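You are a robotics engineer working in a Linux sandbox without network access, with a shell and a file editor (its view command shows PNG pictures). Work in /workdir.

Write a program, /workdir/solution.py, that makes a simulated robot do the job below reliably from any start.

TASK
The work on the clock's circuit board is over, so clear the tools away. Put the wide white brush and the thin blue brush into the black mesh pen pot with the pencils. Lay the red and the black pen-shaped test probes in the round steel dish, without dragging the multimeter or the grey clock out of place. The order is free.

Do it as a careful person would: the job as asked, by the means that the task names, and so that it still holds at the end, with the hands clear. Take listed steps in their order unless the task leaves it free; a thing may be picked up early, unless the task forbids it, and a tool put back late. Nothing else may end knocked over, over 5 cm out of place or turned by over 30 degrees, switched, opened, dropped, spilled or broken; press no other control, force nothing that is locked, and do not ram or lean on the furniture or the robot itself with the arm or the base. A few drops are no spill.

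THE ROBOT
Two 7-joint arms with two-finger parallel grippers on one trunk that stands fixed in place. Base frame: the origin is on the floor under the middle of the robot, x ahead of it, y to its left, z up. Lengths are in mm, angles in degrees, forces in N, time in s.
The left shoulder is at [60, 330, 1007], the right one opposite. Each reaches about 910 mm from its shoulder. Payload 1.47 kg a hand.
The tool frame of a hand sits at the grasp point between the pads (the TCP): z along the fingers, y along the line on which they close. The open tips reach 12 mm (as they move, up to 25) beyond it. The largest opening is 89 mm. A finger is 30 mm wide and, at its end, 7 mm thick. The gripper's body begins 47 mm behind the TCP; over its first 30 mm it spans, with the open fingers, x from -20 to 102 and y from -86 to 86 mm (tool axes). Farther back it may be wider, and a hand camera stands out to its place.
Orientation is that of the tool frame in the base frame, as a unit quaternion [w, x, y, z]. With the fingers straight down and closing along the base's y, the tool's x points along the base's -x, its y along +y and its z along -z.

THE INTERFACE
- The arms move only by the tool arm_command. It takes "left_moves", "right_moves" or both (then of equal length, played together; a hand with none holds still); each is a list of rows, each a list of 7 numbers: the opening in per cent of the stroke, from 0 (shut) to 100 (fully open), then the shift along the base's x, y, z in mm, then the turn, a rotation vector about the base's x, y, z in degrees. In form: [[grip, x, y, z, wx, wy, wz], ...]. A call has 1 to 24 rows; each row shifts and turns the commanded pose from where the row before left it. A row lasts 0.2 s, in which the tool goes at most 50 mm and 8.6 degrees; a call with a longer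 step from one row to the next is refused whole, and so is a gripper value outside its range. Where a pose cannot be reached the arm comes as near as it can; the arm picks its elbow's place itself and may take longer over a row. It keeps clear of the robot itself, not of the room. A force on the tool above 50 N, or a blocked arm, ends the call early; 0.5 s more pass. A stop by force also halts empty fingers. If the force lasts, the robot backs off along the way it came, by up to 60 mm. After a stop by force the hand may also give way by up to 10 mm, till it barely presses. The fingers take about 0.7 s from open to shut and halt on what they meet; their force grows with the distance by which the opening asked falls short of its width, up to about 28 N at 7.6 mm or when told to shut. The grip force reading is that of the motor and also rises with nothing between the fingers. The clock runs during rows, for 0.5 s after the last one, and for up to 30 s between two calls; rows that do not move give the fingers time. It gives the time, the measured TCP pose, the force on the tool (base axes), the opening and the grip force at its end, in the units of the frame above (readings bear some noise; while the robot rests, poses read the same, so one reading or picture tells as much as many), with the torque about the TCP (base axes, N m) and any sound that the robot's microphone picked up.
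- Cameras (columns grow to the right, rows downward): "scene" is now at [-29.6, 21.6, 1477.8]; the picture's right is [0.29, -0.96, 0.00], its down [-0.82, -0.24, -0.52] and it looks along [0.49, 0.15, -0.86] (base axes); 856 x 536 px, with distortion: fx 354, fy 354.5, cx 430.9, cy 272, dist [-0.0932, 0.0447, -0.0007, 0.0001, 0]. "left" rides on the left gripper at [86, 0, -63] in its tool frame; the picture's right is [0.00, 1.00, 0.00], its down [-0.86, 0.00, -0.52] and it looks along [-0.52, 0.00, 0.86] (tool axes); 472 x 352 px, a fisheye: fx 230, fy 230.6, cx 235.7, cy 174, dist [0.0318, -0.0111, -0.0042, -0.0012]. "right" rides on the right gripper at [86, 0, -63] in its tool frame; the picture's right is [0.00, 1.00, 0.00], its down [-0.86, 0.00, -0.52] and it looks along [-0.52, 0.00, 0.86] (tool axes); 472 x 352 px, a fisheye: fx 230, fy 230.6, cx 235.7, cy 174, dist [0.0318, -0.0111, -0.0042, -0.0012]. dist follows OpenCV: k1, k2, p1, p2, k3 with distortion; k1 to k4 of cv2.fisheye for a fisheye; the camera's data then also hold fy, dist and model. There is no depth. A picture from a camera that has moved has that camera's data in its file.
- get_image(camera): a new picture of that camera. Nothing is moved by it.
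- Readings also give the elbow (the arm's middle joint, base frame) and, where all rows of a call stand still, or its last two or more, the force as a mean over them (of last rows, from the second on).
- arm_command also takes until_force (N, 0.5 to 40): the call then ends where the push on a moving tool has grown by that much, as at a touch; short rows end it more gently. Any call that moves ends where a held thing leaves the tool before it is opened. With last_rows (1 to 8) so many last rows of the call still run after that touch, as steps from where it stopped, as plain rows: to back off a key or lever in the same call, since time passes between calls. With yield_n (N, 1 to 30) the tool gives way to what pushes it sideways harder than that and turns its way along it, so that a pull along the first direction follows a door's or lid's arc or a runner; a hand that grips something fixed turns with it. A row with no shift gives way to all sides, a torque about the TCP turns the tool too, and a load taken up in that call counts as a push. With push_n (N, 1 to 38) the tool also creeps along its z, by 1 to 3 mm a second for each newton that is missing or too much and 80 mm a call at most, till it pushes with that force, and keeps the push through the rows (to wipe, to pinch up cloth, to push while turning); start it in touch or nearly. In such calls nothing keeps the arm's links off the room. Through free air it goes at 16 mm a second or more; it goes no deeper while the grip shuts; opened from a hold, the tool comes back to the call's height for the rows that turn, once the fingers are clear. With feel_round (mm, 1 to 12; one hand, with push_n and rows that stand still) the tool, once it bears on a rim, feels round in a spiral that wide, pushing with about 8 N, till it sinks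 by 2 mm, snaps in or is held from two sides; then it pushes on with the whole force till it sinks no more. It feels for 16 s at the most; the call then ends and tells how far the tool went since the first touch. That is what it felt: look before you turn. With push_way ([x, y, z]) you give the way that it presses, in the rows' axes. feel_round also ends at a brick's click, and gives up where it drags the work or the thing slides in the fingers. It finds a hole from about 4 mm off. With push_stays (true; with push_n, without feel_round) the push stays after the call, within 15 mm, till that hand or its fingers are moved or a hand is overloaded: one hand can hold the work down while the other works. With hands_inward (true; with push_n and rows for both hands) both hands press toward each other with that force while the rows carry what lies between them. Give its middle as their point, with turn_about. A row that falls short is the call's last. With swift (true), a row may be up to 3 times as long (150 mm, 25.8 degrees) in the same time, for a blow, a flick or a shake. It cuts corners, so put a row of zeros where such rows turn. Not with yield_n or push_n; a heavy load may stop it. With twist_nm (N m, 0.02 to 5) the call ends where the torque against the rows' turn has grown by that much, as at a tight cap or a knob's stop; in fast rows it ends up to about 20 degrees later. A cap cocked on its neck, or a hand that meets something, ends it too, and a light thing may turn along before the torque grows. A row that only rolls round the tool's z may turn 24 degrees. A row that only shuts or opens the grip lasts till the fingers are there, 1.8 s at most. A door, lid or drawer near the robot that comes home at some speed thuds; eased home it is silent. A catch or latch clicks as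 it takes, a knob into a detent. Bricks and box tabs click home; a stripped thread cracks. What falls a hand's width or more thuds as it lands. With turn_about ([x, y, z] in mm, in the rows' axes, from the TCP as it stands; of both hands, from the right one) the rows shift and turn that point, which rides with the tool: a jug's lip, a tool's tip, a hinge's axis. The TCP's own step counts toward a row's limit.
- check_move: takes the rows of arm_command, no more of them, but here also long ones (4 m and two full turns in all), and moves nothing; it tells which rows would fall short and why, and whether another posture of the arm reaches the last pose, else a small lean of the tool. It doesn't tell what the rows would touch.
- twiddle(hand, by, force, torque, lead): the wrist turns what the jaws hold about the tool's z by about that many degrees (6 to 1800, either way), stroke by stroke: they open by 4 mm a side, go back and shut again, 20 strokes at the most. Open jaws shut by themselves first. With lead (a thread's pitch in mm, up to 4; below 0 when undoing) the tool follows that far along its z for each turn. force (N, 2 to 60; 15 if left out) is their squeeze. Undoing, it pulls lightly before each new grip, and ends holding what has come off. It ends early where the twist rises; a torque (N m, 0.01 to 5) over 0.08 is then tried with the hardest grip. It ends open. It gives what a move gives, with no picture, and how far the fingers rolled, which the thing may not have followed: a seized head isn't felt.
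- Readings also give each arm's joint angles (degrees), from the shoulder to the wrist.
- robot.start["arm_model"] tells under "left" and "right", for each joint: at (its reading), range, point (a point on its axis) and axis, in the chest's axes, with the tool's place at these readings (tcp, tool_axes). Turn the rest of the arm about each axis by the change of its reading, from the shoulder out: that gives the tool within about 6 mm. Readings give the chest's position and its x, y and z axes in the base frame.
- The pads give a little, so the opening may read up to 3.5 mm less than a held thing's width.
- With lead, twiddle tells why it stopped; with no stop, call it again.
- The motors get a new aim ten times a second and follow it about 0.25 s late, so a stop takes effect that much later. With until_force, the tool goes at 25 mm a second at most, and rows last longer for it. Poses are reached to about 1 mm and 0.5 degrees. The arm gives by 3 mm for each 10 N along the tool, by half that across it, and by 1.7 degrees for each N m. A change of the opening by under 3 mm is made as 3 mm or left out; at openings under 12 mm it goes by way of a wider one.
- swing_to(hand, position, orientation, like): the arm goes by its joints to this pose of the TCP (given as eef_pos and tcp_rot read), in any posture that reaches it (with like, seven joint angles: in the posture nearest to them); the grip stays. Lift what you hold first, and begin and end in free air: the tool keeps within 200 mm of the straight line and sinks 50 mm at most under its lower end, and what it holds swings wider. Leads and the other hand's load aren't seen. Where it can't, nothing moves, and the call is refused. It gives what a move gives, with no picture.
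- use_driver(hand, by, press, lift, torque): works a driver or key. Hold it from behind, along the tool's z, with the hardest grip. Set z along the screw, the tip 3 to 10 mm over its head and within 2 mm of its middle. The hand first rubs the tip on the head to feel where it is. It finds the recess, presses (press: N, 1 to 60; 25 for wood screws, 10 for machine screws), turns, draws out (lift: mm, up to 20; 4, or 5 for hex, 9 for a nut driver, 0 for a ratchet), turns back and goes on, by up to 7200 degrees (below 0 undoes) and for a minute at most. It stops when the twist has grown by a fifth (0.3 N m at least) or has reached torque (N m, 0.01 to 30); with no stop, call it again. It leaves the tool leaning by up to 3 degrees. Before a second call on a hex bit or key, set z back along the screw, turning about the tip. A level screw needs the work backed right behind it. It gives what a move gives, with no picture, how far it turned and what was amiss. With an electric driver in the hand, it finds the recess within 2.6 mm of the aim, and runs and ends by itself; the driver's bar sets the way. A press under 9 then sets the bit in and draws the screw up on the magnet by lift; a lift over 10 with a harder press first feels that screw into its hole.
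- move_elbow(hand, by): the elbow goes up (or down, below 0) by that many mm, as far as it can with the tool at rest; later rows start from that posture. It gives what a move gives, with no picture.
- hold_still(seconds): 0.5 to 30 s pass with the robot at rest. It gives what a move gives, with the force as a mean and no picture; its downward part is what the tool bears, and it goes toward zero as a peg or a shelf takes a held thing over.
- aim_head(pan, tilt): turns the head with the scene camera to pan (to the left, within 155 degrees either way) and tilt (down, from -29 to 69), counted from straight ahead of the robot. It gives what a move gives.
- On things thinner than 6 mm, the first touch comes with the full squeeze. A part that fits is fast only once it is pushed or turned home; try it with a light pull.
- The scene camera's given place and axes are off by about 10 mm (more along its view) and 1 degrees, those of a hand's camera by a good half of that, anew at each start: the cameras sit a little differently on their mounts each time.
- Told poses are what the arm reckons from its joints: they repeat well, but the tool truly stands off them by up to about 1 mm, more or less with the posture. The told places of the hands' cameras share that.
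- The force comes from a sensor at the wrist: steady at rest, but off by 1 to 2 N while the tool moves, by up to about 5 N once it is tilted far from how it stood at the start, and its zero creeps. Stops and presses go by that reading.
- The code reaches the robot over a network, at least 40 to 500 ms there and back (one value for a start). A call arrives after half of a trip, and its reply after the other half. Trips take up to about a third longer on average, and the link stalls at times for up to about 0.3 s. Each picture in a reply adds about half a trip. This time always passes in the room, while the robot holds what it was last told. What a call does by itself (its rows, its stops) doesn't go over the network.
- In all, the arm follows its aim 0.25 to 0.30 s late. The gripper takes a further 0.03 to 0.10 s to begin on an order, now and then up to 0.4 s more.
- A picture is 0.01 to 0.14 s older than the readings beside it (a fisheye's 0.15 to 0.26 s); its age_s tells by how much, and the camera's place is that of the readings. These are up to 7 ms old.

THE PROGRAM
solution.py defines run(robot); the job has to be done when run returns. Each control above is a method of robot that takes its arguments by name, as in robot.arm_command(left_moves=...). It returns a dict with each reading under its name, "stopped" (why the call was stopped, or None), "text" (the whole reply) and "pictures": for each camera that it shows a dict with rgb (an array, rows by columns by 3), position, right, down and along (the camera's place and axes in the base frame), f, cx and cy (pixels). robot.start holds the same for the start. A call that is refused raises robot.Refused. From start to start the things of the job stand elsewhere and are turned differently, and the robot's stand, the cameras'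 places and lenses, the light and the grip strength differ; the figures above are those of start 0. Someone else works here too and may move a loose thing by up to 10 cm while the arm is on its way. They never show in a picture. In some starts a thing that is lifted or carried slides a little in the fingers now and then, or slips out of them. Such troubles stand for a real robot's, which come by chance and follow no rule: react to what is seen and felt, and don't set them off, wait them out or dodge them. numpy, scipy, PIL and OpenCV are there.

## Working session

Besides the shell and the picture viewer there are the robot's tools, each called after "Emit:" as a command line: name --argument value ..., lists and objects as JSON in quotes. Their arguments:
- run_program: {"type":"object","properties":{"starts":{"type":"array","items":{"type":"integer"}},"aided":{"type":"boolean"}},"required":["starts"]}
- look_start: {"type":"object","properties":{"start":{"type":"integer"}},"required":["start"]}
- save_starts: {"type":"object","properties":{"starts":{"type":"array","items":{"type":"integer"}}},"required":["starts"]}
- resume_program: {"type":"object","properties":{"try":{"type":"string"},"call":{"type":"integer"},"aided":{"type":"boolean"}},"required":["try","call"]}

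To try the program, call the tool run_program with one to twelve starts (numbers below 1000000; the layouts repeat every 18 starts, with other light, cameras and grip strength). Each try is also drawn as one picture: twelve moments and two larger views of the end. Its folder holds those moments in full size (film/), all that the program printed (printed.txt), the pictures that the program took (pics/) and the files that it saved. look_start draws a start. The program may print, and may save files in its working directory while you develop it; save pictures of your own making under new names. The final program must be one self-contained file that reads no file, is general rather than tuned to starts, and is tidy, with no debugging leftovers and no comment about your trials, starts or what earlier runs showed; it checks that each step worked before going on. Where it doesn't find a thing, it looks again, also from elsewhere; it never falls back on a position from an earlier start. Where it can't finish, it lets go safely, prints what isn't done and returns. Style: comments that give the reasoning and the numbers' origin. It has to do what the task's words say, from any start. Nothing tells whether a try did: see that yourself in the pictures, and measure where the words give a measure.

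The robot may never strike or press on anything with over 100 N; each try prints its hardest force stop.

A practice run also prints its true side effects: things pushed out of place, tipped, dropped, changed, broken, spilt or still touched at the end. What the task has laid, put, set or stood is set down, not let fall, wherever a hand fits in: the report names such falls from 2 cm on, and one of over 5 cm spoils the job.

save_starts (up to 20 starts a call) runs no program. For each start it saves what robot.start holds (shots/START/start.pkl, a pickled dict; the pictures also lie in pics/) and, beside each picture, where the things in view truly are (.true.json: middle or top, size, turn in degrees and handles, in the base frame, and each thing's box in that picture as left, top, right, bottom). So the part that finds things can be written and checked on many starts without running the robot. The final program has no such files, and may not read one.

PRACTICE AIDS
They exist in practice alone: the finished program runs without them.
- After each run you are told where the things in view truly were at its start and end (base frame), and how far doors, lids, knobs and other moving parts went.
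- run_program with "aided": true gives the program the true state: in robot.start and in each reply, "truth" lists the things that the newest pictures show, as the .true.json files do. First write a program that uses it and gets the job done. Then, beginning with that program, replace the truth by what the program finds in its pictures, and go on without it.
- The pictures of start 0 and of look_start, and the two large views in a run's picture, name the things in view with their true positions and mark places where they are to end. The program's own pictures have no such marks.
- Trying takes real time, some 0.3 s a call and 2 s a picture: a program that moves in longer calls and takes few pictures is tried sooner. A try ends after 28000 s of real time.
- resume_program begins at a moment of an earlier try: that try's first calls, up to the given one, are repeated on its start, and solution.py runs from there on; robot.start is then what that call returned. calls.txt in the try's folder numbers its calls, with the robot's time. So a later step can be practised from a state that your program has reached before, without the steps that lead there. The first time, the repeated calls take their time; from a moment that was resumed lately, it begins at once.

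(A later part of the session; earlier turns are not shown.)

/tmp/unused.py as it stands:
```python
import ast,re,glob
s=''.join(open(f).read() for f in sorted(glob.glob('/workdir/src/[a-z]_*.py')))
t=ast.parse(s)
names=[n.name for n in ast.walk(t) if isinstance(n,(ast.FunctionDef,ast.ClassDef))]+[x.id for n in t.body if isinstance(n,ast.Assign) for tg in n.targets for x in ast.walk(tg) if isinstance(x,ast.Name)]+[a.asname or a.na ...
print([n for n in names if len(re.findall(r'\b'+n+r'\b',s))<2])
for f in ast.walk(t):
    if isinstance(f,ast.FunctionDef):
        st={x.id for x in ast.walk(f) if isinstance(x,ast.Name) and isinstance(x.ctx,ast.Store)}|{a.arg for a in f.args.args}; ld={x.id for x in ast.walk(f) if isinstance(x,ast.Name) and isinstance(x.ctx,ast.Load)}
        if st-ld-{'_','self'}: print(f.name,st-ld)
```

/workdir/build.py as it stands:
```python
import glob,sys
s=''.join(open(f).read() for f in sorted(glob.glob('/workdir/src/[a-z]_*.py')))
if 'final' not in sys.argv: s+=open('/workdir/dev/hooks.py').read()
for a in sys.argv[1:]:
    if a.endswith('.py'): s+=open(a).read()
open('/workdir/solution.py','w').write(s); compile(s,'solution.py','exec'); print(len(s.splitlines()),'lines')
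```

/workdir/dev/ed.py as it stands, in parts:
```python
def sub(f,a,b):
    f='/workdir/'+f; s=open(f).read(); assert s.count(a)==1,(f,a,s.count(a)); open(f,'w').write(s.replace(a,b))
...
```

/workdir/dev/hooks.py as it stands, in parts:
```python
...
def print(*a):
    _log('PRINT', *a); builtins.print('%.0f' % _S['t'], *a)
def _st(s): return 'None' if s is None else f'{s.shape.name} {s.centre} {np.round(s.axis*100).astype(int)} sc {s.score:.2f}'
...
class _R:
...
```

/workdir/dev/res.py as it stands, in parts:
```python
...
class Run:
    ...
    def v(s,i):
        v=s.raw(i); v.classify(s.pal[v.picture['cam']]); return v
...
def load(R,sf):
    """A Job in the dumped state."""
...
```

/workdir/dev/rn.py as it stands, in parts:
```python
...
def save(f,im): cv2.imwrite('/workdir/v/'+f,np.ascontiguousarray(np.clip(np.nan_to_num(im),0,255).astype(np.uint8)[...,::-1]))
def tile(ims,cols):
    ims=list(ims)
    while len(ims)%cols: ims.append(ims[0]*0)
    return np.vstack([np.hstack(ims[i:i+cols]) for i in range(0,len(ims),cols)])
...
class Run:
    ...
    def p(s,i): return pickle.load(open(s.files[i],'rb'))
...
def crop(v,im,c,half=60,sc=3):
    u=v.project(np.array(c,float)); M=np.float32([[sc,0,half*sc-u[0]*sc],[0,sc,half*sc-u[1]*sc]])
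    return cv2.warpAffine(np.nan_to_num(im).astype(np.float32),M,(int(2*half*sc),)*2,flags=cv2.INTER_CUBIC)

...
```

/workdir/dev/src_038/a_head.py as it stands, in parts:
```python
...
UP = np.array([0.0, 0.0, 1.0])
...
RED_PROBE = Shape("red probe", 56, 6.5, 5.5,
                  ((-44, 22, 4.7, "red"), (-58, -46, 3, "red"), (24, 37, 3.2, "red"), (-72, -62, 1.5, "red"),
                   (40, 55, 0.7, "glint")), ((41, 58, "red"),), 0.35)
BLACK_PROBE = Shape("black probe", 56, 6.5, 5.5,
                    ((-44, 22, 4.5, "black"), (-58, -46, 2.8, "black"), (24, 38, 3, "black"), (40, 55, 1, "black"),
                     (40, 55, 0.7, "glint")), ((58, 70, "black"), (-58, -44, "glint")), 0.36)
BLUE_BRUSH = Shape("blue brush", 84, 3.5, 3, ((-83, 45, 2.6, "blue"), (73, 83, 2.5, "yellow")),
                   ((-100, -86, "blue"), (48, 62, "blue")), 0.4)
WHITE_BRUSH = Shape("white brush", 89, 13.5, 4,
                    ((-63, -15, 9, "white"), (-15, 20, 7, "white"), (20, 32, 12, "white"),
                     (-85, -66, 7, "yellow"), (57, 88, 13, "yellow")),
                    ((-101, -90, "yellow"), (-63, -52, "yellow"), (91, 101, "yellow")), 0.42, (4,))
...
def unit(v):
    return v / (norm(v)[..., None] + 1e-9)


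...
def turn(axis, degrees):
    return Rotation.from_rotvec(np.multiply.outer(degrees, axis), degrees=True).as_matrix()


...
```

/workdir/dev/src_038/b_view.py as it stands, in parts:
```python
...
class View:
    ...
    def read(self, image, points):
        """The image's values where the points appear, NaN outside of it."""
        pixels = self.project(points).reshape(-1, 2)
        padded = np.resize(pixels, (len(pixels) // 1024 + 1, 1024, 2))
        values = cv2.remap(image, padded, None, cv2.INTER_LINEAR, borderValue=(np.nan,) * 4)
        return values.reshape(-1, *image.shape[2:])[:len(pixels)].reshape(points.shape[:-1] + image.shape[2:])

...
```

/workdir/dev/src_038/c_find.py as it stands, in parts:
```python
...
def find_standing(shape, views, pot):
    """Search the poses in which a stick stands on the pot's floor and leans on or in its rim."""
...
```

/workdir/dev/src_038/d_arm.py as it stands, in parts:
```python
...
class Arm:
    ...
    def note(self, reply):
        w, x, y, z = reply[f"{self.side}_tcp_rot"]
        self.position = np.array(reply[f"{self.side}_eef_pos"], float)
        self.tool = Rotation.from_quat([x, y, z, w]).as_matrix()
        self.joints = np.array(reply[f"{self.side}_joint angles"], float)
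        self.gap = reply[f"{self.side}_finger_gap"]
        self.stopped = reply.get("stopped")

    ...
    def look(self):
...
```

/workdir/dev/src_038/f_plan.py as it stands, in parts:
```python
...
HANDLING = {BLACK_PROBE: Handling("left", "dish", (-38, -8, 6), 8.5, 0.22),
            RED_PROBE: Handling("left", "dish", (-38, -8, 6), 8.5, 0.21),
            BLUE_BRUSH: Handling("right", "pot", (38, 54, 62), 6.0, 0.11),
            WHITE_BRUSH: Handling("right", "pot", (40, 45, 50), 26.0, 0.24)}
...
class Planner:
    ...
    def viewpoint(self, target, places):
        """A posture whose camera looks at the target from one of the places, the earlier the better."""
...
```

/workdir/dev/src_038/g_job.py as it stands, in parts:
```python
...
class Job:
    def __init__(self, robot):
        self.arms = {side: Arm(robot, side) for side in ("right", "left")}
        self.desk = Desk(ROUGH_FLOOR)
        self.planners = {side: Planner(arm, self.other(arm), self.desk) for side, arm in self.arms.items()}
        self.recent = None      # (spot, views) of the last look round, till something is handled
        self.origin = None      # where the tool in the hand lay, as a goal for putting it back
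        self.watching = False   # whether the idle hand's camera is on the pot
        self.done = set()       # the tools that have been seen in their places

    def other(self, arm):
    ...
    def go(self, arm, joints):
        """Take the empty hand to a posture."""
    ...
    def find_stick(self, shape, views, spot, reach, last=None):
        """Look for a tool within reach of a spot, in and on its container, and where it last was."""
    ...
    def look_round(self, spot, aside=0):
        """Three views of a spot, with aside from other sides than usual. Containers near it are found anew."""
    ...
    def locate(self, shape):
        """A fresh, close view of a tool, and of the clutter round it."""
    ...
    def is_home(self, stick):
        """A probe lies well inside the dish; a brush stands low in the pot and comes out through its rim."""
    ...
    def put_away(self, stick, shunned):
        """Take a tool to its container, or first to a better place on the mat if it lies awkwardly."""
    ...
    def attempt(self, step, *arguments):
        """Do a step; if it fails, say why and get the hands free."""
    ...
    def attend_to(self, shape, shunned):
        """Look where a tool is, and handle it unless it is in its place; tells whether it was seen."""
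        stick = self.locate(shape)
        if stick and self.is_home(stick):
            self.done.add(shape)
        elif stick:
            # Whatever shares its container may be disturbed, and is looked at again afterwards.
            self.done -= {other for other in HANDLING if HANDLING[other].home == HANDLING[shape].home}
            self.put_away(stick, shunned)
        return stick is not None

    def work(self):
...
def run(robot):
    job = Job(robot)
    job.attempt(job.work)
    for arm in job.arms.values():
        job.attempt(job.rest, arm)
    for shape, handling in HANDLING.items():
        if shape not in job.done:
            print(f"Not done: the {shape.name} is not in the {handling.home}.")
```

```bash
cd /workdir && cat dev/lg.sh; cat dev/res.py; cat dev/e14.py; ls runs/038_start143 | head -100; grep -n "blue\|PRINT\|look " runs/038_start143/log.txt | cut -c1-230 | tail -70
```

```text
#!/bin/bash
# lg.sh run from to [width]
awk -v a=$2 -v b=$3 '$1+0>=a && $1+0<=b' /workdir/runs/$1/log.txt | grep -v "look p.*\]  (" | sed -E 's/ \([0-9]+s\)$//; s/ +/ /g; s/\[ /[/g; s/stopped in row [0-9]+ \((left|right) hand\)://; s/yellow pencil.*//; s/ q \[[^]]*\]//' | cut -c1-${4:-170}

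import glob, re, os
class Run:
    def __init__(s,name):
        s.d=glob.glob(f'/workdir/runs/{name}*')[0] if '_' not in name else f'/workdir/runs/{name}'
        s.files=sorted(glob.glob(s.d+'/p[0-9]*.pkl')); s.log=open(s.d+'/log.txt').read()
        s.floor=float(re.search(r'survey floor ([\d.]+)',s.log).group(1)); s.pal={}; s.mount={}
        s.nsurvey=len(re.findall(r'look p',s.log[:s.log.index('survey floor')]))
        for h in('right','left'):
            mine=[i for i,f in enumerate(s.files) if h in f]; later=[i for i in mine if i>=s.nsurvey]
            s.mount[h]=s.p(later[0])['mount'] if later else np.zeros(6)
            V=[s.raw(i) for i in mine if i<s.nsurvey]
            s.pal[h]=Palette(V,grid(np.arange(490,800,3),np.arange(-260,580,3),s.floor).reshape(-1,3))
    def p(s,i): return pickle.load(open(s.files[i],'rb'))
    def raw(s,i):
        p=s.p(i); t=p['state'];h=p['cam']; q=t[h+'_tcp_rot']
        v=View(p,np.array(t[h+'_eef_pos']),Rotation.from_quat([*q[1:],q[0]]).as_matrix(),t[h+'_finger_gap']); v.remount(s.mount[h]); return v
    def v(s,i):
        v=s.raw(i); v.classify(s.pal[v.picture['cam']]); return v
    def truth(s,i,name): return [t for t in s.p(i)['truth'] if name in t['name']]
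class FakeRobot:
    def __init__(s,start): s.start=pickle.load(open(f'/workdir/shots/{start%18}/start.pkl','rb'))
def load(R,sf):
    """A Job in the dumped state."""
    start=int(re.search(r'start(\d+)',R.d).group(1)); J=Job(FakeRobot(start)); S=pickle.load(open(R.d+'/'+sf,'rb'))
    J.desk.__dict__.update(S['desk']); J.desk.field=None
    by={s.name:s for s in (*HANDLING,*PENCILS)}
    J.desk.sticks={by[k]:Stick(by[k],*v,0.8) for k,v in S['sticks'].items()}
    for h,a in S['arms'].items():
        held=a.pop('held'); J.arms[h].__dict__.update(a); J.arms[h].held=held and Stick(by[held[0]],*held[1:])
    return J

def resumed(robot):
    """The job as it stood at the dump that matches the robot's time."""
    t = robot.start['t']; here = np.r_[robot.start['left_eef_pos'], robot.start['right_eef_pos']]
    def off(f):
        A = pickle.load(open(f, 'rb'))['arms']; return norm(np.r_[A['left']['position'], A['right']['position']] - here)
    f = min([f for f in glob.glob('/workdir/runs/*/s[0-9]*.pkl') if abs(int(f[-8:-4]) - t) < 2.5 and os.path.exists(f[:-9] + 'p011_left.pkl')], key=off)
    name = f.split('/')[-2]; R = Run(name); J = load(R, f[-9:])
    for h, a in J.arms.items():
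        a.robot, a.mount, a.palette = _R(robot), R.mount[h], R.pal[h]
        a.note(robot.start); a.grip = 0 if a.held else a.gap / .889
    _log('resumed', name, os.getcwd())
    return J

def run(robot):
    J = resumed(robot); arm = J.arms['right']
    J.attempt(J.put_down, arm, 'pot')
    for sh in (BLUE_BRUSH, WHITE_BRUSH): print(_st(J.attempt(J.locate, sh)))
    V = J.look_round(J.desk.pot, -52)
    for sh in (BLUE_BRUSH, WHITE_BRUSH): print(len(V), _st(J.find_stick(sh, V, J.desk.pot, 250)))
    V = J.look_round(J.desk.dish, -52)
    for sh in (RED_PROBE, BLACK_PROBE): print(len(V), _st(J.find_stick(sh, V, J.desk.dish, 250)))
calls.txt
film
film.png
log.txt
p000_right.pkl
p001_right.pkl
p002_right.pkl
p003_right.pkl
p004_right.pkl
p005_right.pkl
p006_left.pkl
p007_left.pkl
p008_left.pkl
p009_left.pkl
p010_left.pkl
p011_left.pkl
p012_left.pkl
p013_left.pkl
p014_left.pkl
p015_left.pkl
p016_left.pkl
p017_left.pkl
p018_left.pkl
p019_left.pkl
p020_left.pkl
p021_left.pkl
p022_left.pkl
p023_left.pkl
p024_left.pkl
p025_left.pkl
p026_left.pkl
p027_left.pkl
p028_left.pkl
p029_left.pkl
p030_right.pkl
p031_right.pkl
p032_right.pkl
p033_right.pkl
p034_right.pkl
p035_right.pkl
p036_right.pkl
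p037_right.pkl
p038_right.pkl
p039_right.pkl
p040_left.pkl
p041_left.pkl
p042_right.pkl
p043_right.pkl
p044_right.pkl
p045_right.pkl
p046_right.pkl
p047_right.pkl
p048_right.pkl
p049_right.pkl
p050_left.pkl
p051_left.pkl
p052_right.pkl
p053_right.pkl
p054_right.pkl
p055_right.pkl
p056_right.pkl
p057_right.pkl
p058_right.pkl
p059_right.pkl
p060_right.pkl
p061_left.pkl
p062_left.pkl
p063_left.pkl
p064_left.pkl
p065_left.pkl
p066_left.pkl
p067_right.pkl
p068_right.pkl
p069_right.pkl
p070_right.pkl
p071_right.pkl
p072_right.pkl
p073_left.pkl
p074_left.pkl
p075_left.pkl
p076_left.pkl
p077_left.pkl
p078_left.pkl
p079_right.pkl
p080_right.pkl
p081_right.pkl
pics
printed.txt
s0110.pkl
s0147.pkl
s0204.pkl
s0243.pkl
s0308.pkl
s0335.pkl
s0374.pkl
s0404.pkl
s0482.pkl
s0513.pkl
solution.py
109:  308 find_stick blue brush [ 506.2 -187.6  755.4] [ 16 -99   0] sc 0.88 home False (3s)
113:  320 look p033 right cam [488.5 -82.7 924.1]  (2s)
114:  320   seen blue brush [ 507.  -188.3  755.4] [ 16 -99   0] sc 0.88 apart 1.4
117:  326 look p034 right cam [489.8 -81.8 858.7]  (2s)
118:  326   seen blue brush [ 507.2 -189.4  755.4] [ 16 -99   0] sc 0.88 apart 2.0
129:  348 lower True cost 45 z [   0.   -0. -100.] x [-87.  50.  -0.] off [ 0.9 -0.4  0.1] blue brush [ 640.8 -100.4  755.4] [ 87 -50   0] sc 0.00 (11s)
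134:  363 look p035 right cam [ 708.6 -188.6 1026.2]  (2s)
135:  368 look p036 right cam [ 539.9 -142.6 1026.2]  (2s)
136:  374 look p037 right cam [ 629.9   11.4 1025.6]  (2s)
138:  374 find_stick blue brush [ 640.3 -101.1  755.4] [ 87 -49   0] sc 0.91 home False (4s)
141:  388 look p038 right cam [ 753.5 -164.7  924.2]  (2s)
142:  388   seen blue brush [ 639.6 -101.7  755.4] [ 87 -50   0] sc 0.93 apart 1.6
145:  394 look p039 right cam [ 753.1 -167.1  859.2]  (2s)
146:  394   seen blue brush [ 638.9 -101.5  755.4] [ 87 -50   0] sc 0.64 apart 1.2
155:  419 look p040 left cam [ 674.1   55.4 1145.3]  (3s)
157:  419 see_in_hand [-43.6  -0.   23. ] [100.   0.  -0.] world blue brush [ 590.1 -175.9  985.8] [ -2   8 100] sc 0.00 (0s)
161:  434 look p041 left cam [ 674.1   55.4 1145.3]  (3s)
162:  434 lower True cost 26 z [ 94. -34.  -1.] x [ 6. 13. 99.] off [ 0.9 -0.6 -0.2] blue brush [ 587.6 -191.7  839.3] [ 6 13 99] sc 0.00 (17s)
165:  452 look p042 right cam [ 643.6 -288.4 1026.6]  (2s)
166:  457 look p043 right cam [ 481.3 -221.6 1026.3]  (2s)
167:  464 look p044 right cam [ 588.9  -80.4 1026.2]  (2s)
169:  464 find_stick blue brush [ 607.1 -200.1  826.3] [46 33 82] sc 0.63 home True (4s)
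170:  472 look p045 right cam [ 717.6   42.6 1026.9]  (2s)
171:  478 look p046 right cam [ 540.2   40.9 1025.9]  (2s)
172:  483 look p047 right cam [ 586.4  211.5 1026.4]  (2s)
176:  498 look p048 right cam [483.6 131.1 907.5]  (2s)
180:  504 look p049 right cam [483.9 130.4 841.6]  (2s)
190:  536 look p050 left cam [ 674.1   55.8 1145.8]  (2s)
196:  551 look p051 left cam [ 674.1   55.8 1145.8]  (3s)
201:  570 look p052 right cam [ 658.7 -297.6 1025.8]  (2s)
202:  575 look p053 right cam [ 487.7 -230.3 1075.5]  (2s)
203:  581 look p054 right cam [ 608.8  -89.1 1025.5]  (2s)
205:  581 find_stick None blue brush (3s)
206:  591 look p055 right cam [ 562.9 -302.8 1025.6]  (3s)
207:  600 look p056 right cam [ 518.4 -130.8 1025.8]  (2s)
208:  605 look p057 right cam [ 694.8 -133.5 1025.6]  (2s)
210:  605 find_stick None blue brush (3s)
211:  605 find_stick None blue brush (3s)
212:  616 look p058 right cam [ 721.4  -31.5 1026.4]  (2s)
213:  622 look p059 right cam [ 544.2  -17.8 1025.6]  (2s)
214:  627 look p060 right cam [ 604.7  147.1 1026.3]  (2s)
215:  627 find_stick None blue brush (3s)
216:  637 look p061 left cam [ 649.8  145.2 1028.6]  (2s)
217:  642 look p062 left cam [ 526.3  271.4 1028.6]  (2s)
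218:  649 look p063 left cam [ 681.8  354.8 1029.4]  (2s)
220:  649 find_stick None blue brush (3s)
221:  656 look p064 left cam [ 688.9  368.5 1028. ]  (2s)
222:  662 look p065 left cam [ 531.   445.5 1029.6]  (2s)
223:  667 look p066 left cam [ 643.2  578.9 1029.2]  (2s)
225:  667 find_stick None blue brush (3s)
226:  677 look p067 right cam [ 695.8 -266.8 1026.1]  (2s)
227:  685 look p068 right cam [ 530.9 -200.6 1026. ]  (2s)
228:  692 look p069 right cam [ 637.4  -60.1 1025.5]  (2s)
230:  692 find_stick None blue brush (3s)
231:  700 look p070 right cam [ 721.3  -31.6 1026.4]  (2s)
232:  706 look p071 right cam [ 544.4  -17.6 1025.8]  (2s)
233:  711 look p072 right cam [ 605.   148.1 1025.7]  (2s)
234:  711 find_stick None blue brush (3s)
235:  722 look p073 left cam [ 648.9  144.4 1029.5]  (2s)
236:  727 look p074 left cam [ 526.   272.1 1028.3]  (2s)
237:  734 look p075 left cam [ 681.6  355.2 1029.6]  (2s)
239:  734 find_stick None blue brush (3s)
240:  741 look p076 left cam [ 689.6  368.3 1028.5]  (2s)
241:  748 look p077 left cam [ 530.8  445.1 1030.1]  (2s)
242:  752 look p078 left cam [ 642.5  578.4 1029.5]  (2s)
244:  752 find_stick None blue brush (3s)
245:  762 look p079 right cam [ 641.1 -291.9 1026.9]  (2s)
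246:  769 look p080 right cam [ 477.4 -223.6 1026.3]  (2s)
247:  773 look p081 right cam [ 586.8  -85.8 1026.2]  (2s)
250:  782 PRINT Not done: the blue brush is not in the pot.
```

```bash
cd /workdir; cat dev/rn.py; tail -90 runs/038_start143/calls.txt | cut -c1-120
```

```text
import sys,glob,pickle,os,time,re; sys.path.insert(0,'/workdir/dev')
for f in sorted(glob.glob('/workdir/src/[a-z]_*.py')): exec(compile(open(f).read(),f,'exec'))
np.set_printoptions(suppress=True,precision=2,linewidth=220)
def save(f,im): cv2.imwrite('/workdir/v/'+f,np.ascontiguousarray(np.clip(np.nan_to_num(im),0,255).astype(np.uint8)[...,::-1]))
def tile(ims,cols):
    ims=list(ims)
    while len(ims)%cols: ims.append(ims[0]*0)
    return np.vstack([np.hstack(ims[i:i+cols]) for i in range(0,len(ims),cols)])
def g3(m,a=255,b=0): return np.dstack([np.nan_to_num(m*a+b,nan=90),np.nan_to_num(m*a+b),np.nan_to_num(m*a+b)])
def st(s): return 'None' if s is None else f'{s.shape.name} {np.round(s.centre,1)} {np.round(s.axis*100).astype(int)} sc {s.score:.2f}'
class Run:
    def __init__(s,name):
        s.d=glob.glob(f'/workdir/runs/{name}*')[0] if '_' not in name else f'/workdir/runs/{name}'
        s.files=sorted(glob.glob(s.d+'/p[0-9]*.pkl')); s.log=open(s.d+'/log.txt').read()
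        s.floor=float(re.search(r'survey floor ([\d.]+)',s.log).group(1)); s.pal={}; s.mount={}
        s.nsurvey=len(re.findall(r'look p',s.log[:s.log.index('survey floor')]))
        for h in('right','left'):
            mine=[i for i,f in enumerate(s.files) if h in f]; later=[i for i in mine if i>=s.nsurvey]
            s.mount[h]=s.p(later[0])['mount'] if later else np.zeros(6)
            V=[s.raw(i) for i in mine if i<s.nsurvey]
            s.pal[h]=Palette(V,grid(np.arange(490,800,3),np.arange(-260,580,3),s.floor).reshape(-1,3))
    def p(s,i): return pickle.load(open(s.files[i],'rb'))
    def raw(s,i):
        p=s.p(i); t=p['state'];h=p['cam']; q=t[h+'_tcp_rot']
        v=View(p,np.array(t[h+'_eef_pos']),Rotation.from_quat([*q[1:],q[0]]).as_matrix(),t[h+'_finger_gap']); v.remount(s.mount[h]); return v
    def v(s,i):
        v=s.raw(i); v.classify(s.pal[v.picture['cam']]); return v
    def truth(s,i,name): return [t for t in s.p(i)['truth'] if name in t['name']]
def crop(v,im,c,half=60,sc=3):
    u=v.project(np.array(c,float)); M=np.float32([[sc,0,half*sc-u[0]*sc],[0,sc,half*sc-u[1]*sc]])
    return cv2.warpAffine(np.nan_to_num(im).astype(np.float32),M,(int(2*half*sc),)*2,flags=cv2.INTER_CUBIC)

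class FakeRobot:
    def __init__(s,start): s.start=pickle.load(open(f'/workdir/shots/{start%18}/start.pkl','rb'))
def load(R,sf):
    """A Job in the dumped state."""
    start=int(re.search(r'start(\d+)',R.d).group(1)); J=Job(FakeRobot(start)); S=pickle.load(open(R.d+'/'+sf,'rb'))
    J.desk.__dict__.update(S['desk']); J.desk.field=None
    by={s.name:s for s in (*HANDLING,*PENCILS)}
    J.desk.sticks={by[k]:Stick(by[k],*v,0.8) for k,v in S['sticks'].items()}
    for h,a in S['arms'].items():
        held=a.pop('held'); J.arms[h].__dict__.update(a); J.arms[h].held=held and Stick(by[held[0]],*held[1:])
    return J
287 591.5 s get_image
288 593.6 s swing_to
289 597.1 s swing_to
290 599.0 s swing_to
291 600.3 s hold_still
292 600.5 s get_image
293 603.9 s swing_to
294 605.1 s hold_still
295 605.4 s get_image
296 614.6 s swing_to
297 615.9 s hold_still
298 616.1 s get_image
299 620.8 s swing_to
300 622.1 s hold_still
301 622.4 s get_image
302 625.7 s swing_to
303 627.0 s hold_still
304 627.2 s get_image
305 632.7 s swing_to
306 635.6 s swing_to
307 636.8 s hold_still
308 637.1 s get_image
309 641.3 s swing_to
310 642.5 s hold_still
311 642.8 s get_image
312 648.0 s swing_to
313 649.2 s hold_still
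314 649.5 s get_image
315 654.8 s swing_to
316 656.1 s hold_still
317 656.4 s get_image
318 661.1 s swing_to
319 662.3 s hold_still
320 662.6 s get_image
321 665.6 s swing_to
322 666.9 s hold_still
323 667.1 s get_image
324 673.1 s swing_to
325 675.4 s swing_to
326 676.6 s hold_still
327 676.9 s get_image
328 678.8 s swing_to
329 682.0 s swing_to
330 683.7 s swing_to
331 684.9 s hold_still
332 685.2 s get_image
333 686.8 s swing_to
334 688.9 s swing_to
335 690.2 s swing_to
336 691.5 s hold_still
337 691.8 s get_image
338 699.0 s swing_to
339 700.3 s hold_still
340 700.6 s get_image
341 705.3 s swing_to
342 706.5 s hold_still
343 706.8 s get_image
344 710.1 s swing_to
345 711.4 s hold_still
346 711.7 s get_image
347 717.5 s swing_to
348 720.4 s swing_to
349 721.7 s hold_still
350 722.0 s get_image
351 726.1 s swing_to
352 727.4 s hold_still
353 727.7 s get_image
354 732.8 s swing_to
355 734.1 s hold_still
356 734.4 s get_image
357 740.0 s swing_to
358 741.3 s hold_still
359 741.5 s get_image
360 746.2 s swing_to
361 747.5 s hold_still
362 747.8 s get_image
363 750.9 s swing_to
364 752.2 s hold_still
365 752.5 s get_image
366 758.4 s swing_to
367 761.1 s swing_to
368 762.3 s hold_still
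369 762.6 s get_image
370 767.3 s swing_to
371 768.6 s hold_still
372 768.9 s get_image
373 771.9 s swing_to
374 773.2 s hold_still
375 773.5 s get_image
376 781.7 s swing_to
```

```bash
cd /workdir && cat > dev/e15.py <<'E'

def run(robot):
    R = Run('038_start143'); J = load(R, 's0513.pkl')
    for h, a in J.arms.items():
        a.robot, a.mount, a.palette, a.held = _R(robot), R.mount[h], R.pal[h], None
        a.note(robot.start); a.grip = a.gap / .889
    arm = J.arms['right']; planner = J.planners['right']; desk = J.desk
    desk.sticks.pop(BLUE_BRUSH, None)
    V = J.look_round(desk.pot)
    print(_st(J.find_stick(WHITE_BRUSH, V, desk.pot, 250)))
    target = desk.pot + UP * 60
    inward = unit((arm.chain.points[0] - target) * [1, 1, 0])
    views = []
    for bearing in (-120, -90, -60, -30, 0, 30, 60, 90, 120, 150):
        places = [desk.pot + turn(UP, bearing) @ inward * r + UP * h for r, h in ((190, 220), (190, 260), (170, 280), (200, 320))]
        joints = planner.viewpoint(target, places)
        if joints is None: print(bearing, 'none'); continue
        J.go(arm, joints); v = arm.look(); views.append(v)
        print(bearing, np.round(v.position - desk.pot), _st(find_standing(BLUE_BRUSH, [v], desk.pot)))
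    print(_st(find_standing(BLUE_BRUSH, views, desk.pot)))
E
python build.py dev/res.py dev/e15.py
```

```text
1903 lines
```

Emit:
resume_program --try "038_start143" --call 295 --aided true

```text
start 143: the program ran to its end; ended at 665 s after 39 calls; force stops 0; side effects: none; picture: runs/039_start143/film.png
truly, at the start (base frame, mm): flat brush middle [629.0, 106.0, 774.0], turned 171.0 degrees; pen pot middle [600.0, -217.0, 802.0], turned -143.0 degrees; fine brush middle [506.0, -189.0, 756.0], turned -81.0 degrees; test probe middle [607.0, 271.0, 759.0], turned -88.0 degrees; steel parts dish middle [580.0, 460.0, 774.0], turned -90.0 degrees; test probe middle [656.0, 350.0, 759.0], turned -89.0 degrees; multimeter middle [531.0, 279.0, 766.0], turned -5.0 degrees; alarm clock middle [655.0, 196.0, 772.0], turned -95.0 degrees; test lead plug middle [535.0, 226.0, 787.0], turned -5.0 degrees; test lead plug middle [536.0, 240.0, 787.0], turned -5.0 degrees; range dial middle [531.0, 275.0, 783.0], turned to 135.0 degrees (shut 0.0, open 270.0); test lead middle [509.0, 245.0, 734.0]; short pencil middle [607.0, -206.0, 823.0], turned -143.0 degrees; short pencil middle [593.0, -228.0, 823.0], turned -143.0 degrees; ribbon cable middle [617.0, 196.0, 777.0], its own corners [[614.0, 204.0, 762.0], [614.0, 187.0, 762.0], [627.0, 187.0, 788.0], [628.0, 204.0, 788.0]], 53% lying open; clock circuit board middle [599.0, 189.0, 757.0], turned -90.0 degrees
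truly, at the end (base frame, mm): flat brush middle [606.0, -203.0, 836.0], turned 27.0 degrees; pen pot middle [600.0, -217.0, 802.0], turned -143.0 degrees; fine brush middle [609.0, -204.0, 827.0], turned 36.0 degrees; test probe middle [587.0, 450.0, 776.0], turned 27.0 degrees; steel parts dish middle [580.0, 460.0, 774.0], turned -90.0 degrees; test probe middle [581.0, 473.0, 773.0], turned 27.0 degrees; multimeter middle [531.0, 279.0, 766.0], turned -5.0 degrees; alarm clock middle [655.0, 196.0, 772.0], turned -95.0 degrees; short pencil middle [595.0, -229.0, 823.0], turned -148.0 degrees; short pencil middle [610.0, -210.0, 822.0], turned -132.0 degrees; plastic jug middle [684.0, -413.0, 818.0], turned -10.0 degrees; keypad enter key middle [718.0, -13.0, 782.0], slid to -0.0 (shut 0.0, open 4.0); menu mouse button middle [635.0, -6.0, 775.0], slid to -0.0 (shut 0.0, open 1.0); keypad plus key middle [756.0, -14.0, 782.0], slid to -0.0 (shut 0.0, open 4.0); keypad period key middle [709.0, 6.0, 782.0], slid to -0.0 (shut 0.0, open 4.0); keypad minus key middle [784.0, -15.0, 782.0], slid to -0.0 (shut 0.0, open 4.0)
truly, parts that move: range dial turns from 0 (shut) to 270 (open) degrees: 135 at the start, 135 to 135 on the way, 135 at the end; menu mouse button slides from 0 (shut) to 1 (open) mm: -0 at the start, -0 to -0 on the way, -0 at the end; main mouse button slides from 0 (shut) to 1 (open) mm: -0 at the start, -0 to -0 on the way, -0 at the end; keypad enter key slides from 0 (shut) to 4 (open) mm: -0 at the start, -0 to -0 on the way, -0 at the end; keypad period key slides from 0 (shut) to 4 (open) mm: -0 at the start, -0 to -0 on the way, -0 at the end; keypad three key slides from 0 (shut) to 4 (open) mm: -0 at the start, -0 to -0 on the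 way, -0 at the end; keypad plus key slides from 0 (shut) to 4 (open) mm: -0 at the start, -0 to -0 on the way, -0 at the end; keypad six key slides from 0 (shut) to 4 (open) mm: -0 at the start, -0 to -0 on the way, -0 at the end
621 white brush [ 604.5 -201.9  832.1] [45 23 86] sc 0.41
628 -120 [ 59. 181. 218.] blue brush [ 624.3 -227.7  842.6] [27 58 77] sc 0.32
632 -90 [-41. 187. 218.] blue brush [ 627.8 -199.5  848.8] [ 2 59 81] sc 0.11
635 -60 [-128.  141.  219.] blue brush [ 713.4 -275.7  743.5] [-36  50  79] sc 0.12
639 -30 [-181.   58.  218.] blue brush [ 637.4 -223.3  828.4] [50 21 84] sc 0.06
642 0 [-185.  -42.  219.] blue brush [ 552.5 -220.9  851.4] [-12  11  99] sc 0.08
650 30 [-140. -129.  218.] blue brush [ 552.7 -245.7  868.3] [-19 -37  91] sc 0.07
654 60 [ -58. -181.  218.] blue brush [ 600.9 -204.9  828.3] [ 29 -11  95] sc 0.07
658 90 [  41. -186.  218.] blue brush [ 609.1 -185.9  827. ] [40 28 87] sc 0.12
661 120 [ 128. -141.  218.] blue brush [ 599.6 -198.   795.5] [ 47 -13  87] sc 0.07
665 150 [163. -51. 278.] blue brush [ 614.  -227.5  808.6] [40 31 86] sc 0.07
665 blue brush [ 621.3 -221.   839.9] [26 43 87] sc 0.03
```

```bash
cd /workdir && cat > /tmp/t1.py <<'E'
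exec(open('/workdir/dev/rn.py').read())
R=Run('038_start143')
fs=sorted(glob.glob('/workdir/runs/039_start143/p[0-9]*.pkl'))
R.files=fs
V=[R.v(i) for i in range(len(fs))]
ims=[crop(v,v.rgb*1.5,[605,-208,825],70,2.5) for v in V[-10:]]
save('a.png',tile(ims,5))
E
python /tmp/t1.py
```

```text
(no output)
```

View /workdir/v/a.png

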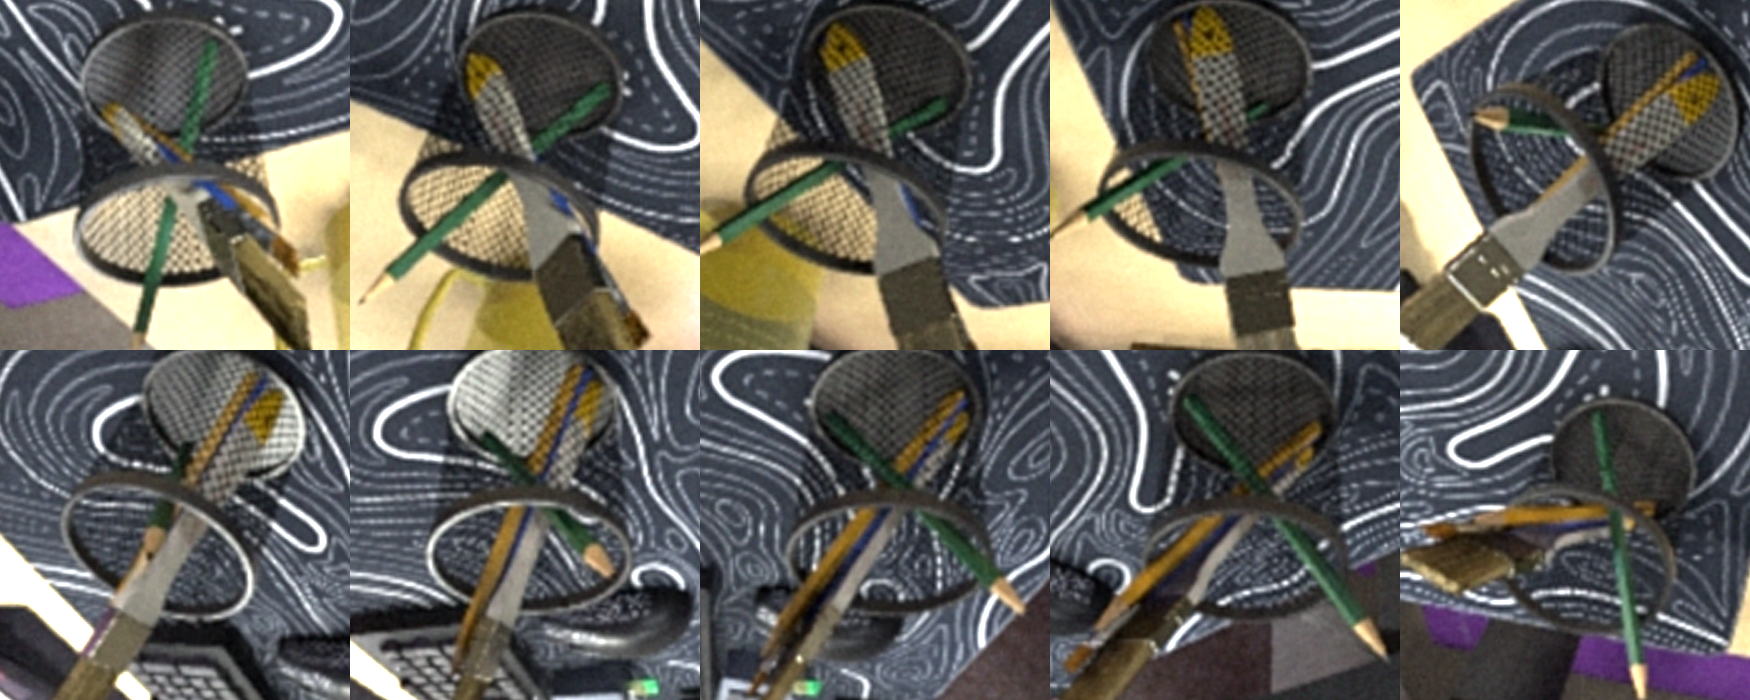

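```bash
cd /workdir && cat > /tmp/ed1.py <<'E'
exec(open('/workdir/dev/ed.py').read())
sub('src/g_job.py', '''        self.done = set()       # the tools that have been seen in their places
''', '''        self.stowed = set()     # the tools that were in their places when last seen
        self.done = set()       # those of them that cannot have been disturbed since
''')
sub('src/g_job.py', '''        stick = self.locate(shape)
        if stick and self.is_home(stick):
            self.done.add(shape)
        elif stick:
            # Whatever shares its container may be disturbed, and is looked at again afterwards.
            self.done -= {other for other in HANDLING if HANDLING[other].home == HANDLING[shape].home}
            self.put_away(stick, shunned)
        return stick is not None
''', '''        stick, home = self.locate(shape), HANDLING[shape].home
        if stick and self.is_home(stick):
            self.stowed.add(shape)
            self.done.add(shape)
        elif stick:
            self.stowed.discard(shape)
            # Whatever shares its container may be disturbed, and is looked at again afterwards.
            self.done -= {other for other in HANDLING if HANDLING[other].home == home}
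            self.put_away(stick, shunned)
        elif shape in self.stowed:
            # The thin brush can be hidden from all sides, between the wide one and a pencil.
            print(f"The {shape.name} was seen in the {home} and lies nowhere else, so it is taken to be hidden there.")
            self.done.add(shape)
        return stick is not None
''')
sub('src/g_job.py', '''            print(f"Not done: the {shape.name} is not in the {handling.home}.")''',
'''            print(f"Not done: the {shape.name} was not seen in the {handling.home} at the end.")''')
E
python /tmp/ed1.py && awk 'length>120' src/*.py; python /tmp/unused.py
cat > dev/e16.py <<'E'

def run(robot):
    R = Run('038_start143'); J = load(R, 's0513.pkl')
    for h, a in J.arms.items():
        a.robot, a.mount, a.palette, a.held = _R(robot), R.mount[h], R.pal[h], None
        a.note(robot.start); a.grip = a.gap / .889
    J.stowed = {RED_PROBE, BLACK_PROBE, BLUE_BRUSH}; J.done = {RED_PROBE, BLACK_PROBE}
    J.desk.sticks[WHITE_BRUSH] = J.desk.sticks[BLUE_BRUSH]
    J.survey = lambda: None
    J.attempt(J.work)
    for arm in J.arms.values(): J.attempt(J.rest, arm)
    print([s.name for s in J.done])
E
python build.py dev/res.py dev/e16.py
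```

```text
[]
1902 lines
```

Emit:
resume_program --try "038_start143" --call 295

```text
start 143: the program ran to its end; ended at 725 s after 57 calls; force stops 0; side effects: none; picture: runs/040_start143/film.png
truly, at the start (base frame, mm): flat brush middle [629.0, 106.0, 774.0], turned 171.0 degrees; pen pot middle [600.0, -217.0, 802.0], turned -143.0 degrees; fine brush middle [506.0, -189.0, 756.0], turned -81.0 degrees; test probe middle [607.0, 271.0, 759.0], turned -88.0 degrees; steel parts dish middle [580.0, 460.0, 774.0], turned -90.0 degrees; test probe middle [656.0, 350.0, 759.0], turned -89.0 degrees; multimeter middle [531.0, 279.0, 766.0], turned -5.0 degrees; alarm clock middle [655.0, 196.0, 772.0], turned -95.0 degrees; test lead plug middle [535.0, 226.0, 787.0], turned -5.0 degrees; test lead plug middle [536.0, 240.0, 787.0], turned -5.0 degrees; range dial middle [531.0, 275.0, 783.0], turned to 135.0 degrees (shut 0.0, open 270.0); test lead middle [509.0, 245.0, 734.0]; short pencil middle [607.0, -206.0, 823.0], turned -143.0 degrees; short pencil middle [593.0, -228.0, 823.0], turned -143.0 degrees; ribbon cable middle [617.0, 196.0, 777.0], its own corners [[614.0, 204.0, 762.0], [614.0, 187.0, 762.0], [627.0, 187.0, 788.0], [628.0, 204.0, 788.0]], 53% lying open; clock circuit board middle [599.0, 189.0, 757.0], turned -90.0 degrees
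truly, at the end (base frame, mm): flat brush middle [606.0, -203.0, 836.0], turned 27.0 degrees; pen pot middle [600.0, -217.0, 802.0], turned -143.0 degrees; test probe middle [587.0, 450.0, 776.0], turned 27.0 degrees; steel parts dish middle [580.0, 460.0, 774.0], turned -90.0 degrees; test probe middle [581.0, 473.0, 773.0], turned 27.0 degrees; multimeter middle [531.0, 279.0, 766.0], turned -5.0 degrees; alarm clock middle [655.0, 196.0, 772.0], turned -95.0 degrees; range dial middle [531.0, 275.0, 783.0], turned to 135.0 degrees (shut 0.0, open 270.0); short pencil middle [595.0, -229.0, 823.0], turned -148.0 degrees; test lead plug middle [536.0, 240.0, 787.0], turned -5.0 degrees; short pencil middle [610.0, -210.0, 822.0], turned -132.0 degrees; test lead plug middle [535.0, 226.0, 787.0], turned -5.0 degrees; test lead middle [487.0, 250.0, 742.0]; travel adaptor middle [499.0, 686.0, 798.0], turned -90.0 degrees; test lead middle [456.0, 332.0, 667.0]; phone charger middle [547.0, 689.0, 818.0], turned -90.0 degrees
truly, parts that move: range dial turns from 0 (shut) to 270 (open) degrees: 135 at the start, 135 to 135 on the way, 135 at the end; menu mouse button slides from 0 (shut) to 1 (open) mm: -0 at the start, -0 to -0 on the way, -0 at the end; scroll wheel turns from 0 (shut) to 360 (open) degrees: -0 at the start, -0 to -0 on the way, -0 at the end; keypad enter key slides from 0 (shut) to 4 (open) mm: -0 at the start, -0 to -0 on the way, -0 at the end; keypad period key slides from 0 (shut) to 4 (open) mm: -0 at the start, -0 to -0 on the way, -0 at the end; main mouse button slides from 0 (shut) to 1 (open) mm: -0 at the start, -0 to -0 on the way, -0 at the end; back thumb button slides from 0 (shut) to 1 (open) mm: -0 at the start, -0 to -0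 on the way, -0 at the end; forward thumb button slides from 0 (shut) to 1 (open) mm: -0 at the start, -0 to -0 on the way, -0 at the end
699 The blue brush was seen in the pot and lies nowhere else, so it is taken to be hidden there.
724 ['black probe', 'white brush', 'blue brush', 'red probe']
```

```bash
cd /workdir && python build.py final && cp -r src dev/src_041 && cp solution.py dev/final_041.py && grep -n -i "open(\|pickle\|truth\|debug\|trial\|start [0-9]" solution.py; python -m pyflakes solution.py 2>&1 | head
```

```text
1764 lines
python3.13: No module named pyflakes
```

Emit:
run_program --starts '[162,163]'

```text
start 162: the program ran to its end; ended at 485 s after 256 calls; force stops 0; side effects: none; picture: runs/041_start162/film.png
truly, at the start (base frame, mm): flat brush middle [629.0, 107.0, 774.0], turned 171.0 degrees; pen pot middle [534.0, -165.0, 802.0], turned -149.0 degrees; fine brush middle [641.0, -207.0, 756.0], turned 88.0 degrees; test probe middle [607.0, 271.0, 759.0], turned -88.0 degrees; steel parts dish middle [572.0, 444.0, 774.0], turned -84.0 degrees; test probe middle [739.0, 515.0, 759.0], turned 97.0 degrees; multimeter middle [490.0, 263.0, 766.0], turned -172.0 degrees; alarm clock middle [655.0, 196.0, 772.0], turned -95.0 degrees; short pencil middle [542.0, -155.0, 823.0], turned -149.0 degrees; short pencil middle [526.0, -175.0, 823.0], turned -149.0 degrees; test lead plug middle [477.0, 300.0, 787.0], turned -172.0 degrees; test lead plug middle [475.0, 313.0, 787.0], turned -172.0 degrees; range dial middle [489.0, 267.0, 783.0], turned to 135.0 degrees (shut 0.0, open 270.0); menu mouse button middle [635.0, -6.0, 775.0], slid to -0.0 (shut 0.0, open 1.0); computer mouse middle [597.0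, 11.0, 773.0], turned -91.0 degrees; main mouse button middle [636.0, 26.0, 775.0], slid to -0.0 (shut 0.0, open 1.0)
truly, at the end (base frame, mm): flat brush middle [522.0, -144.0, 846.0], turned -48.0 degrees; pen pot middle [534.0, -165.0, 802.0], turned -149.0 degrees; fine brush middle [551.0, -162.0, 827.0], turned 42.0 degrees; test probe middle [578.0, 429.0, 776.0], turned 12.0 degrees; steel parts dish middle [572.0, 444.0, 774.0], turned -84.0 degrees; test probe middle [564.0, 456.0, 781.0], turned 14.0 degrees; multimeter middle [490.0, 263.0, 766.0], turned -172.0 degrees; alarm clock middle [655.0, 196.0, 772.0], turned -95.0 degrees; test lead plug middle [475.0, 313.0, 787.0], turned -172.0 degrees; test lead plug middle [477.0, 300.0, 787.0], turned -172.0 degrees; range dial middle [489.0, 267.0, 783.0], turned to 135.0 degrees (shut 0.0, open 270.0); short pencil middle [524.0, -173.0, 822.0], turned -142.0 degrees; short pencil middle [541.0, -154.0, 823.0], turned -151.0 degrees; test lead middle [490.0, 311.0, 746.0]; test lead middle [451.0, 356.0, 667.0]; travel adaptor middle [499.0, 686.0, 798.0], turned -90.0 degrees
truly, parts that move: range dial turns from 0 (shut) to 270 (open) degrees: 135 at the start, 135 to 135 on the way, 135 at the end; menu mouse button slides from 0 (shut) to 1 (open) mm: -0 at the start, -0 to -0 on the way, -0 at the end; main mouse button slides from 0 (shut) to 1 (open) mm: -0 at the start, -0 to -0 on the way, -0 at the end; keypad enter key slides from 0 (shut) to 4 (open) mm: -0 at the start, -0 to -0 on the way, -0 at the end; keypad period key slides from 0 (shut) to 4 (open) mm: -0 at the start, -0 to -0 on the way, -0 at the end; keypad three key slides from 0 (shut) to 4 (open) mm: -0 at the start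, -0 to -0 on the way, -0 at the end; scroll wheel turns from 0 (shut) to 360 (open) degrees: -0 at the start, -0 to -0 on the way, -0 at the end; keypad plus key slides from 0 (shut) to 4 (open) mm: -0 at the start, -0 to -0 on the way, -0 at the end

start 163: the program ran to its end; ended at 543 s after 257 calls; force stops 0; side effects: none; picture: runs/041_start163/film.png
truly, at the start (base frame, mm): flat brush middle [629.0, 106.0, 774.0], turned 171.0 degrees; pen pot middle [550.0, -164.0, 802.0], turned 103.0 degrees; fine brush middle [589.0, -87.0, 756.0], turned 0.0 degrees; test probe middle [607.0, 271.0, 759.0], turned -88.0 degrees; steel parts dish middle [580.0, 460.0, 774.0], turned -90.0 degrees; test probe middle [656.0, 350.0, 759.0], turned -90.0 degrees; multimeter middle [500.0, 233.0, 766.0], turned -16.0 degrees; alarm clock middle [655.0, 196.0, 772.0], turned -95.0 degrees; short pencil middle [543.0, -153.0, 823.0], turned 103.0 degrees; short pencil middle [557.0, -175.0, 823.0], turned 103.0 degrees; range dial middle [499.0, 229.0, 783.0], turned to 135.0 degrees (shut 0.0, open 270.0); test lead plug middle [498.0, 194.0, 787.0], turned -16.0 degrees; test lead plug middle [494.0, 181.0, 787.0], turned -16.0 degrees; computer mouse middle [597.0, 11.0, 773.0], turned -91.0 degrees; menu mouse button middle [635.0, -6.0, 775.0], slid to -0.0 (shut 0.0, open 1.0); main mouse button middle [636.0, 26.0, 775.0], slid to -0.0 (shut 0.0, open 1.0)
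truly, at the end (base frame, mm): flat brush middle [528.0, -153.0, 846.0], turned -121.0 degrees; pen pot middle [550.0, -164.0, 802.0], turned 103.0 degrees; fine brush middle [522.0, -178.0, 841.0], turned -152.0 degrees; test probe middle [586.0, 448.0, 776.0], turned 15.0 degrees; steel parts dish middle [580.0, 460.0, 774.0], turned -90.0 degrees; test probe middle [579.0, 477.0, 775.0], turned 22.0 degrees; multimeter middle [500.0, 233.0, 766.0], turned -16.0 degrees; alarm clock middle [655.0, 196.0, 772.0], turned -95.0 degrees; short pencil middle [557.0, -175.0, 822.0], turned 103.0 degrees; short pencil middle [543.0, -153.0, 822.0], turned 104.0 degrees; range dial middle [499.0, 229.0, 783.0], turned to 135.0 degrees (shut 0.0, open 270.0); test lead plug middle [498.0, 194.0, 787.0], turned -16.0 degrees; test lead plug middle [494.0, 181.0, 787.0], turned -16.0 degrees; test lead middle [487.0, 239.0, 740.0]; travel adaptor middle [499.0, 686.0, 798.0], turned -90.0 degrees; phone charger middle [547.0, 689.0, 818.0], turned -90.0 degrees
truly, parts that move: range dial turns from 0 (shut) to 270 (open) degrees: 135 at the start, 135 to 135 on the way, 135 at the end; menu mouse button slides from 0 (shut) to 1 (open) mm: -0 at the start, -0 to -0 on the way, -0 at the end; main mouse button slides from 0 (shut) to 1 (open) mm: -0 at the start, -0 to -0 on the way, -0 at the end; keypad enter key slides from 0 (shut) to 4 (open) mm: -0 at the start, -0 to -0 on the way, -0 at the end; keypad period key slides from 0 (shut) to 4 (open) mm: -0 at the start, -0 to -0 on the way, -0 at the end; keypad three key slides from 0 (shut) to 4 (open) mm: -0 at the start, -0 to -0 on the way, -0 at the end; scroll wheel turns from 0 (shut) to 360 (open) degrees: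 -0 at the start, -0 to -0 on the way, -0 at the end; keypad plus key slides from 0 (shut) to 4 (open) mm: -0 at the start, -0 to -0 on the way, -0 at the end
```

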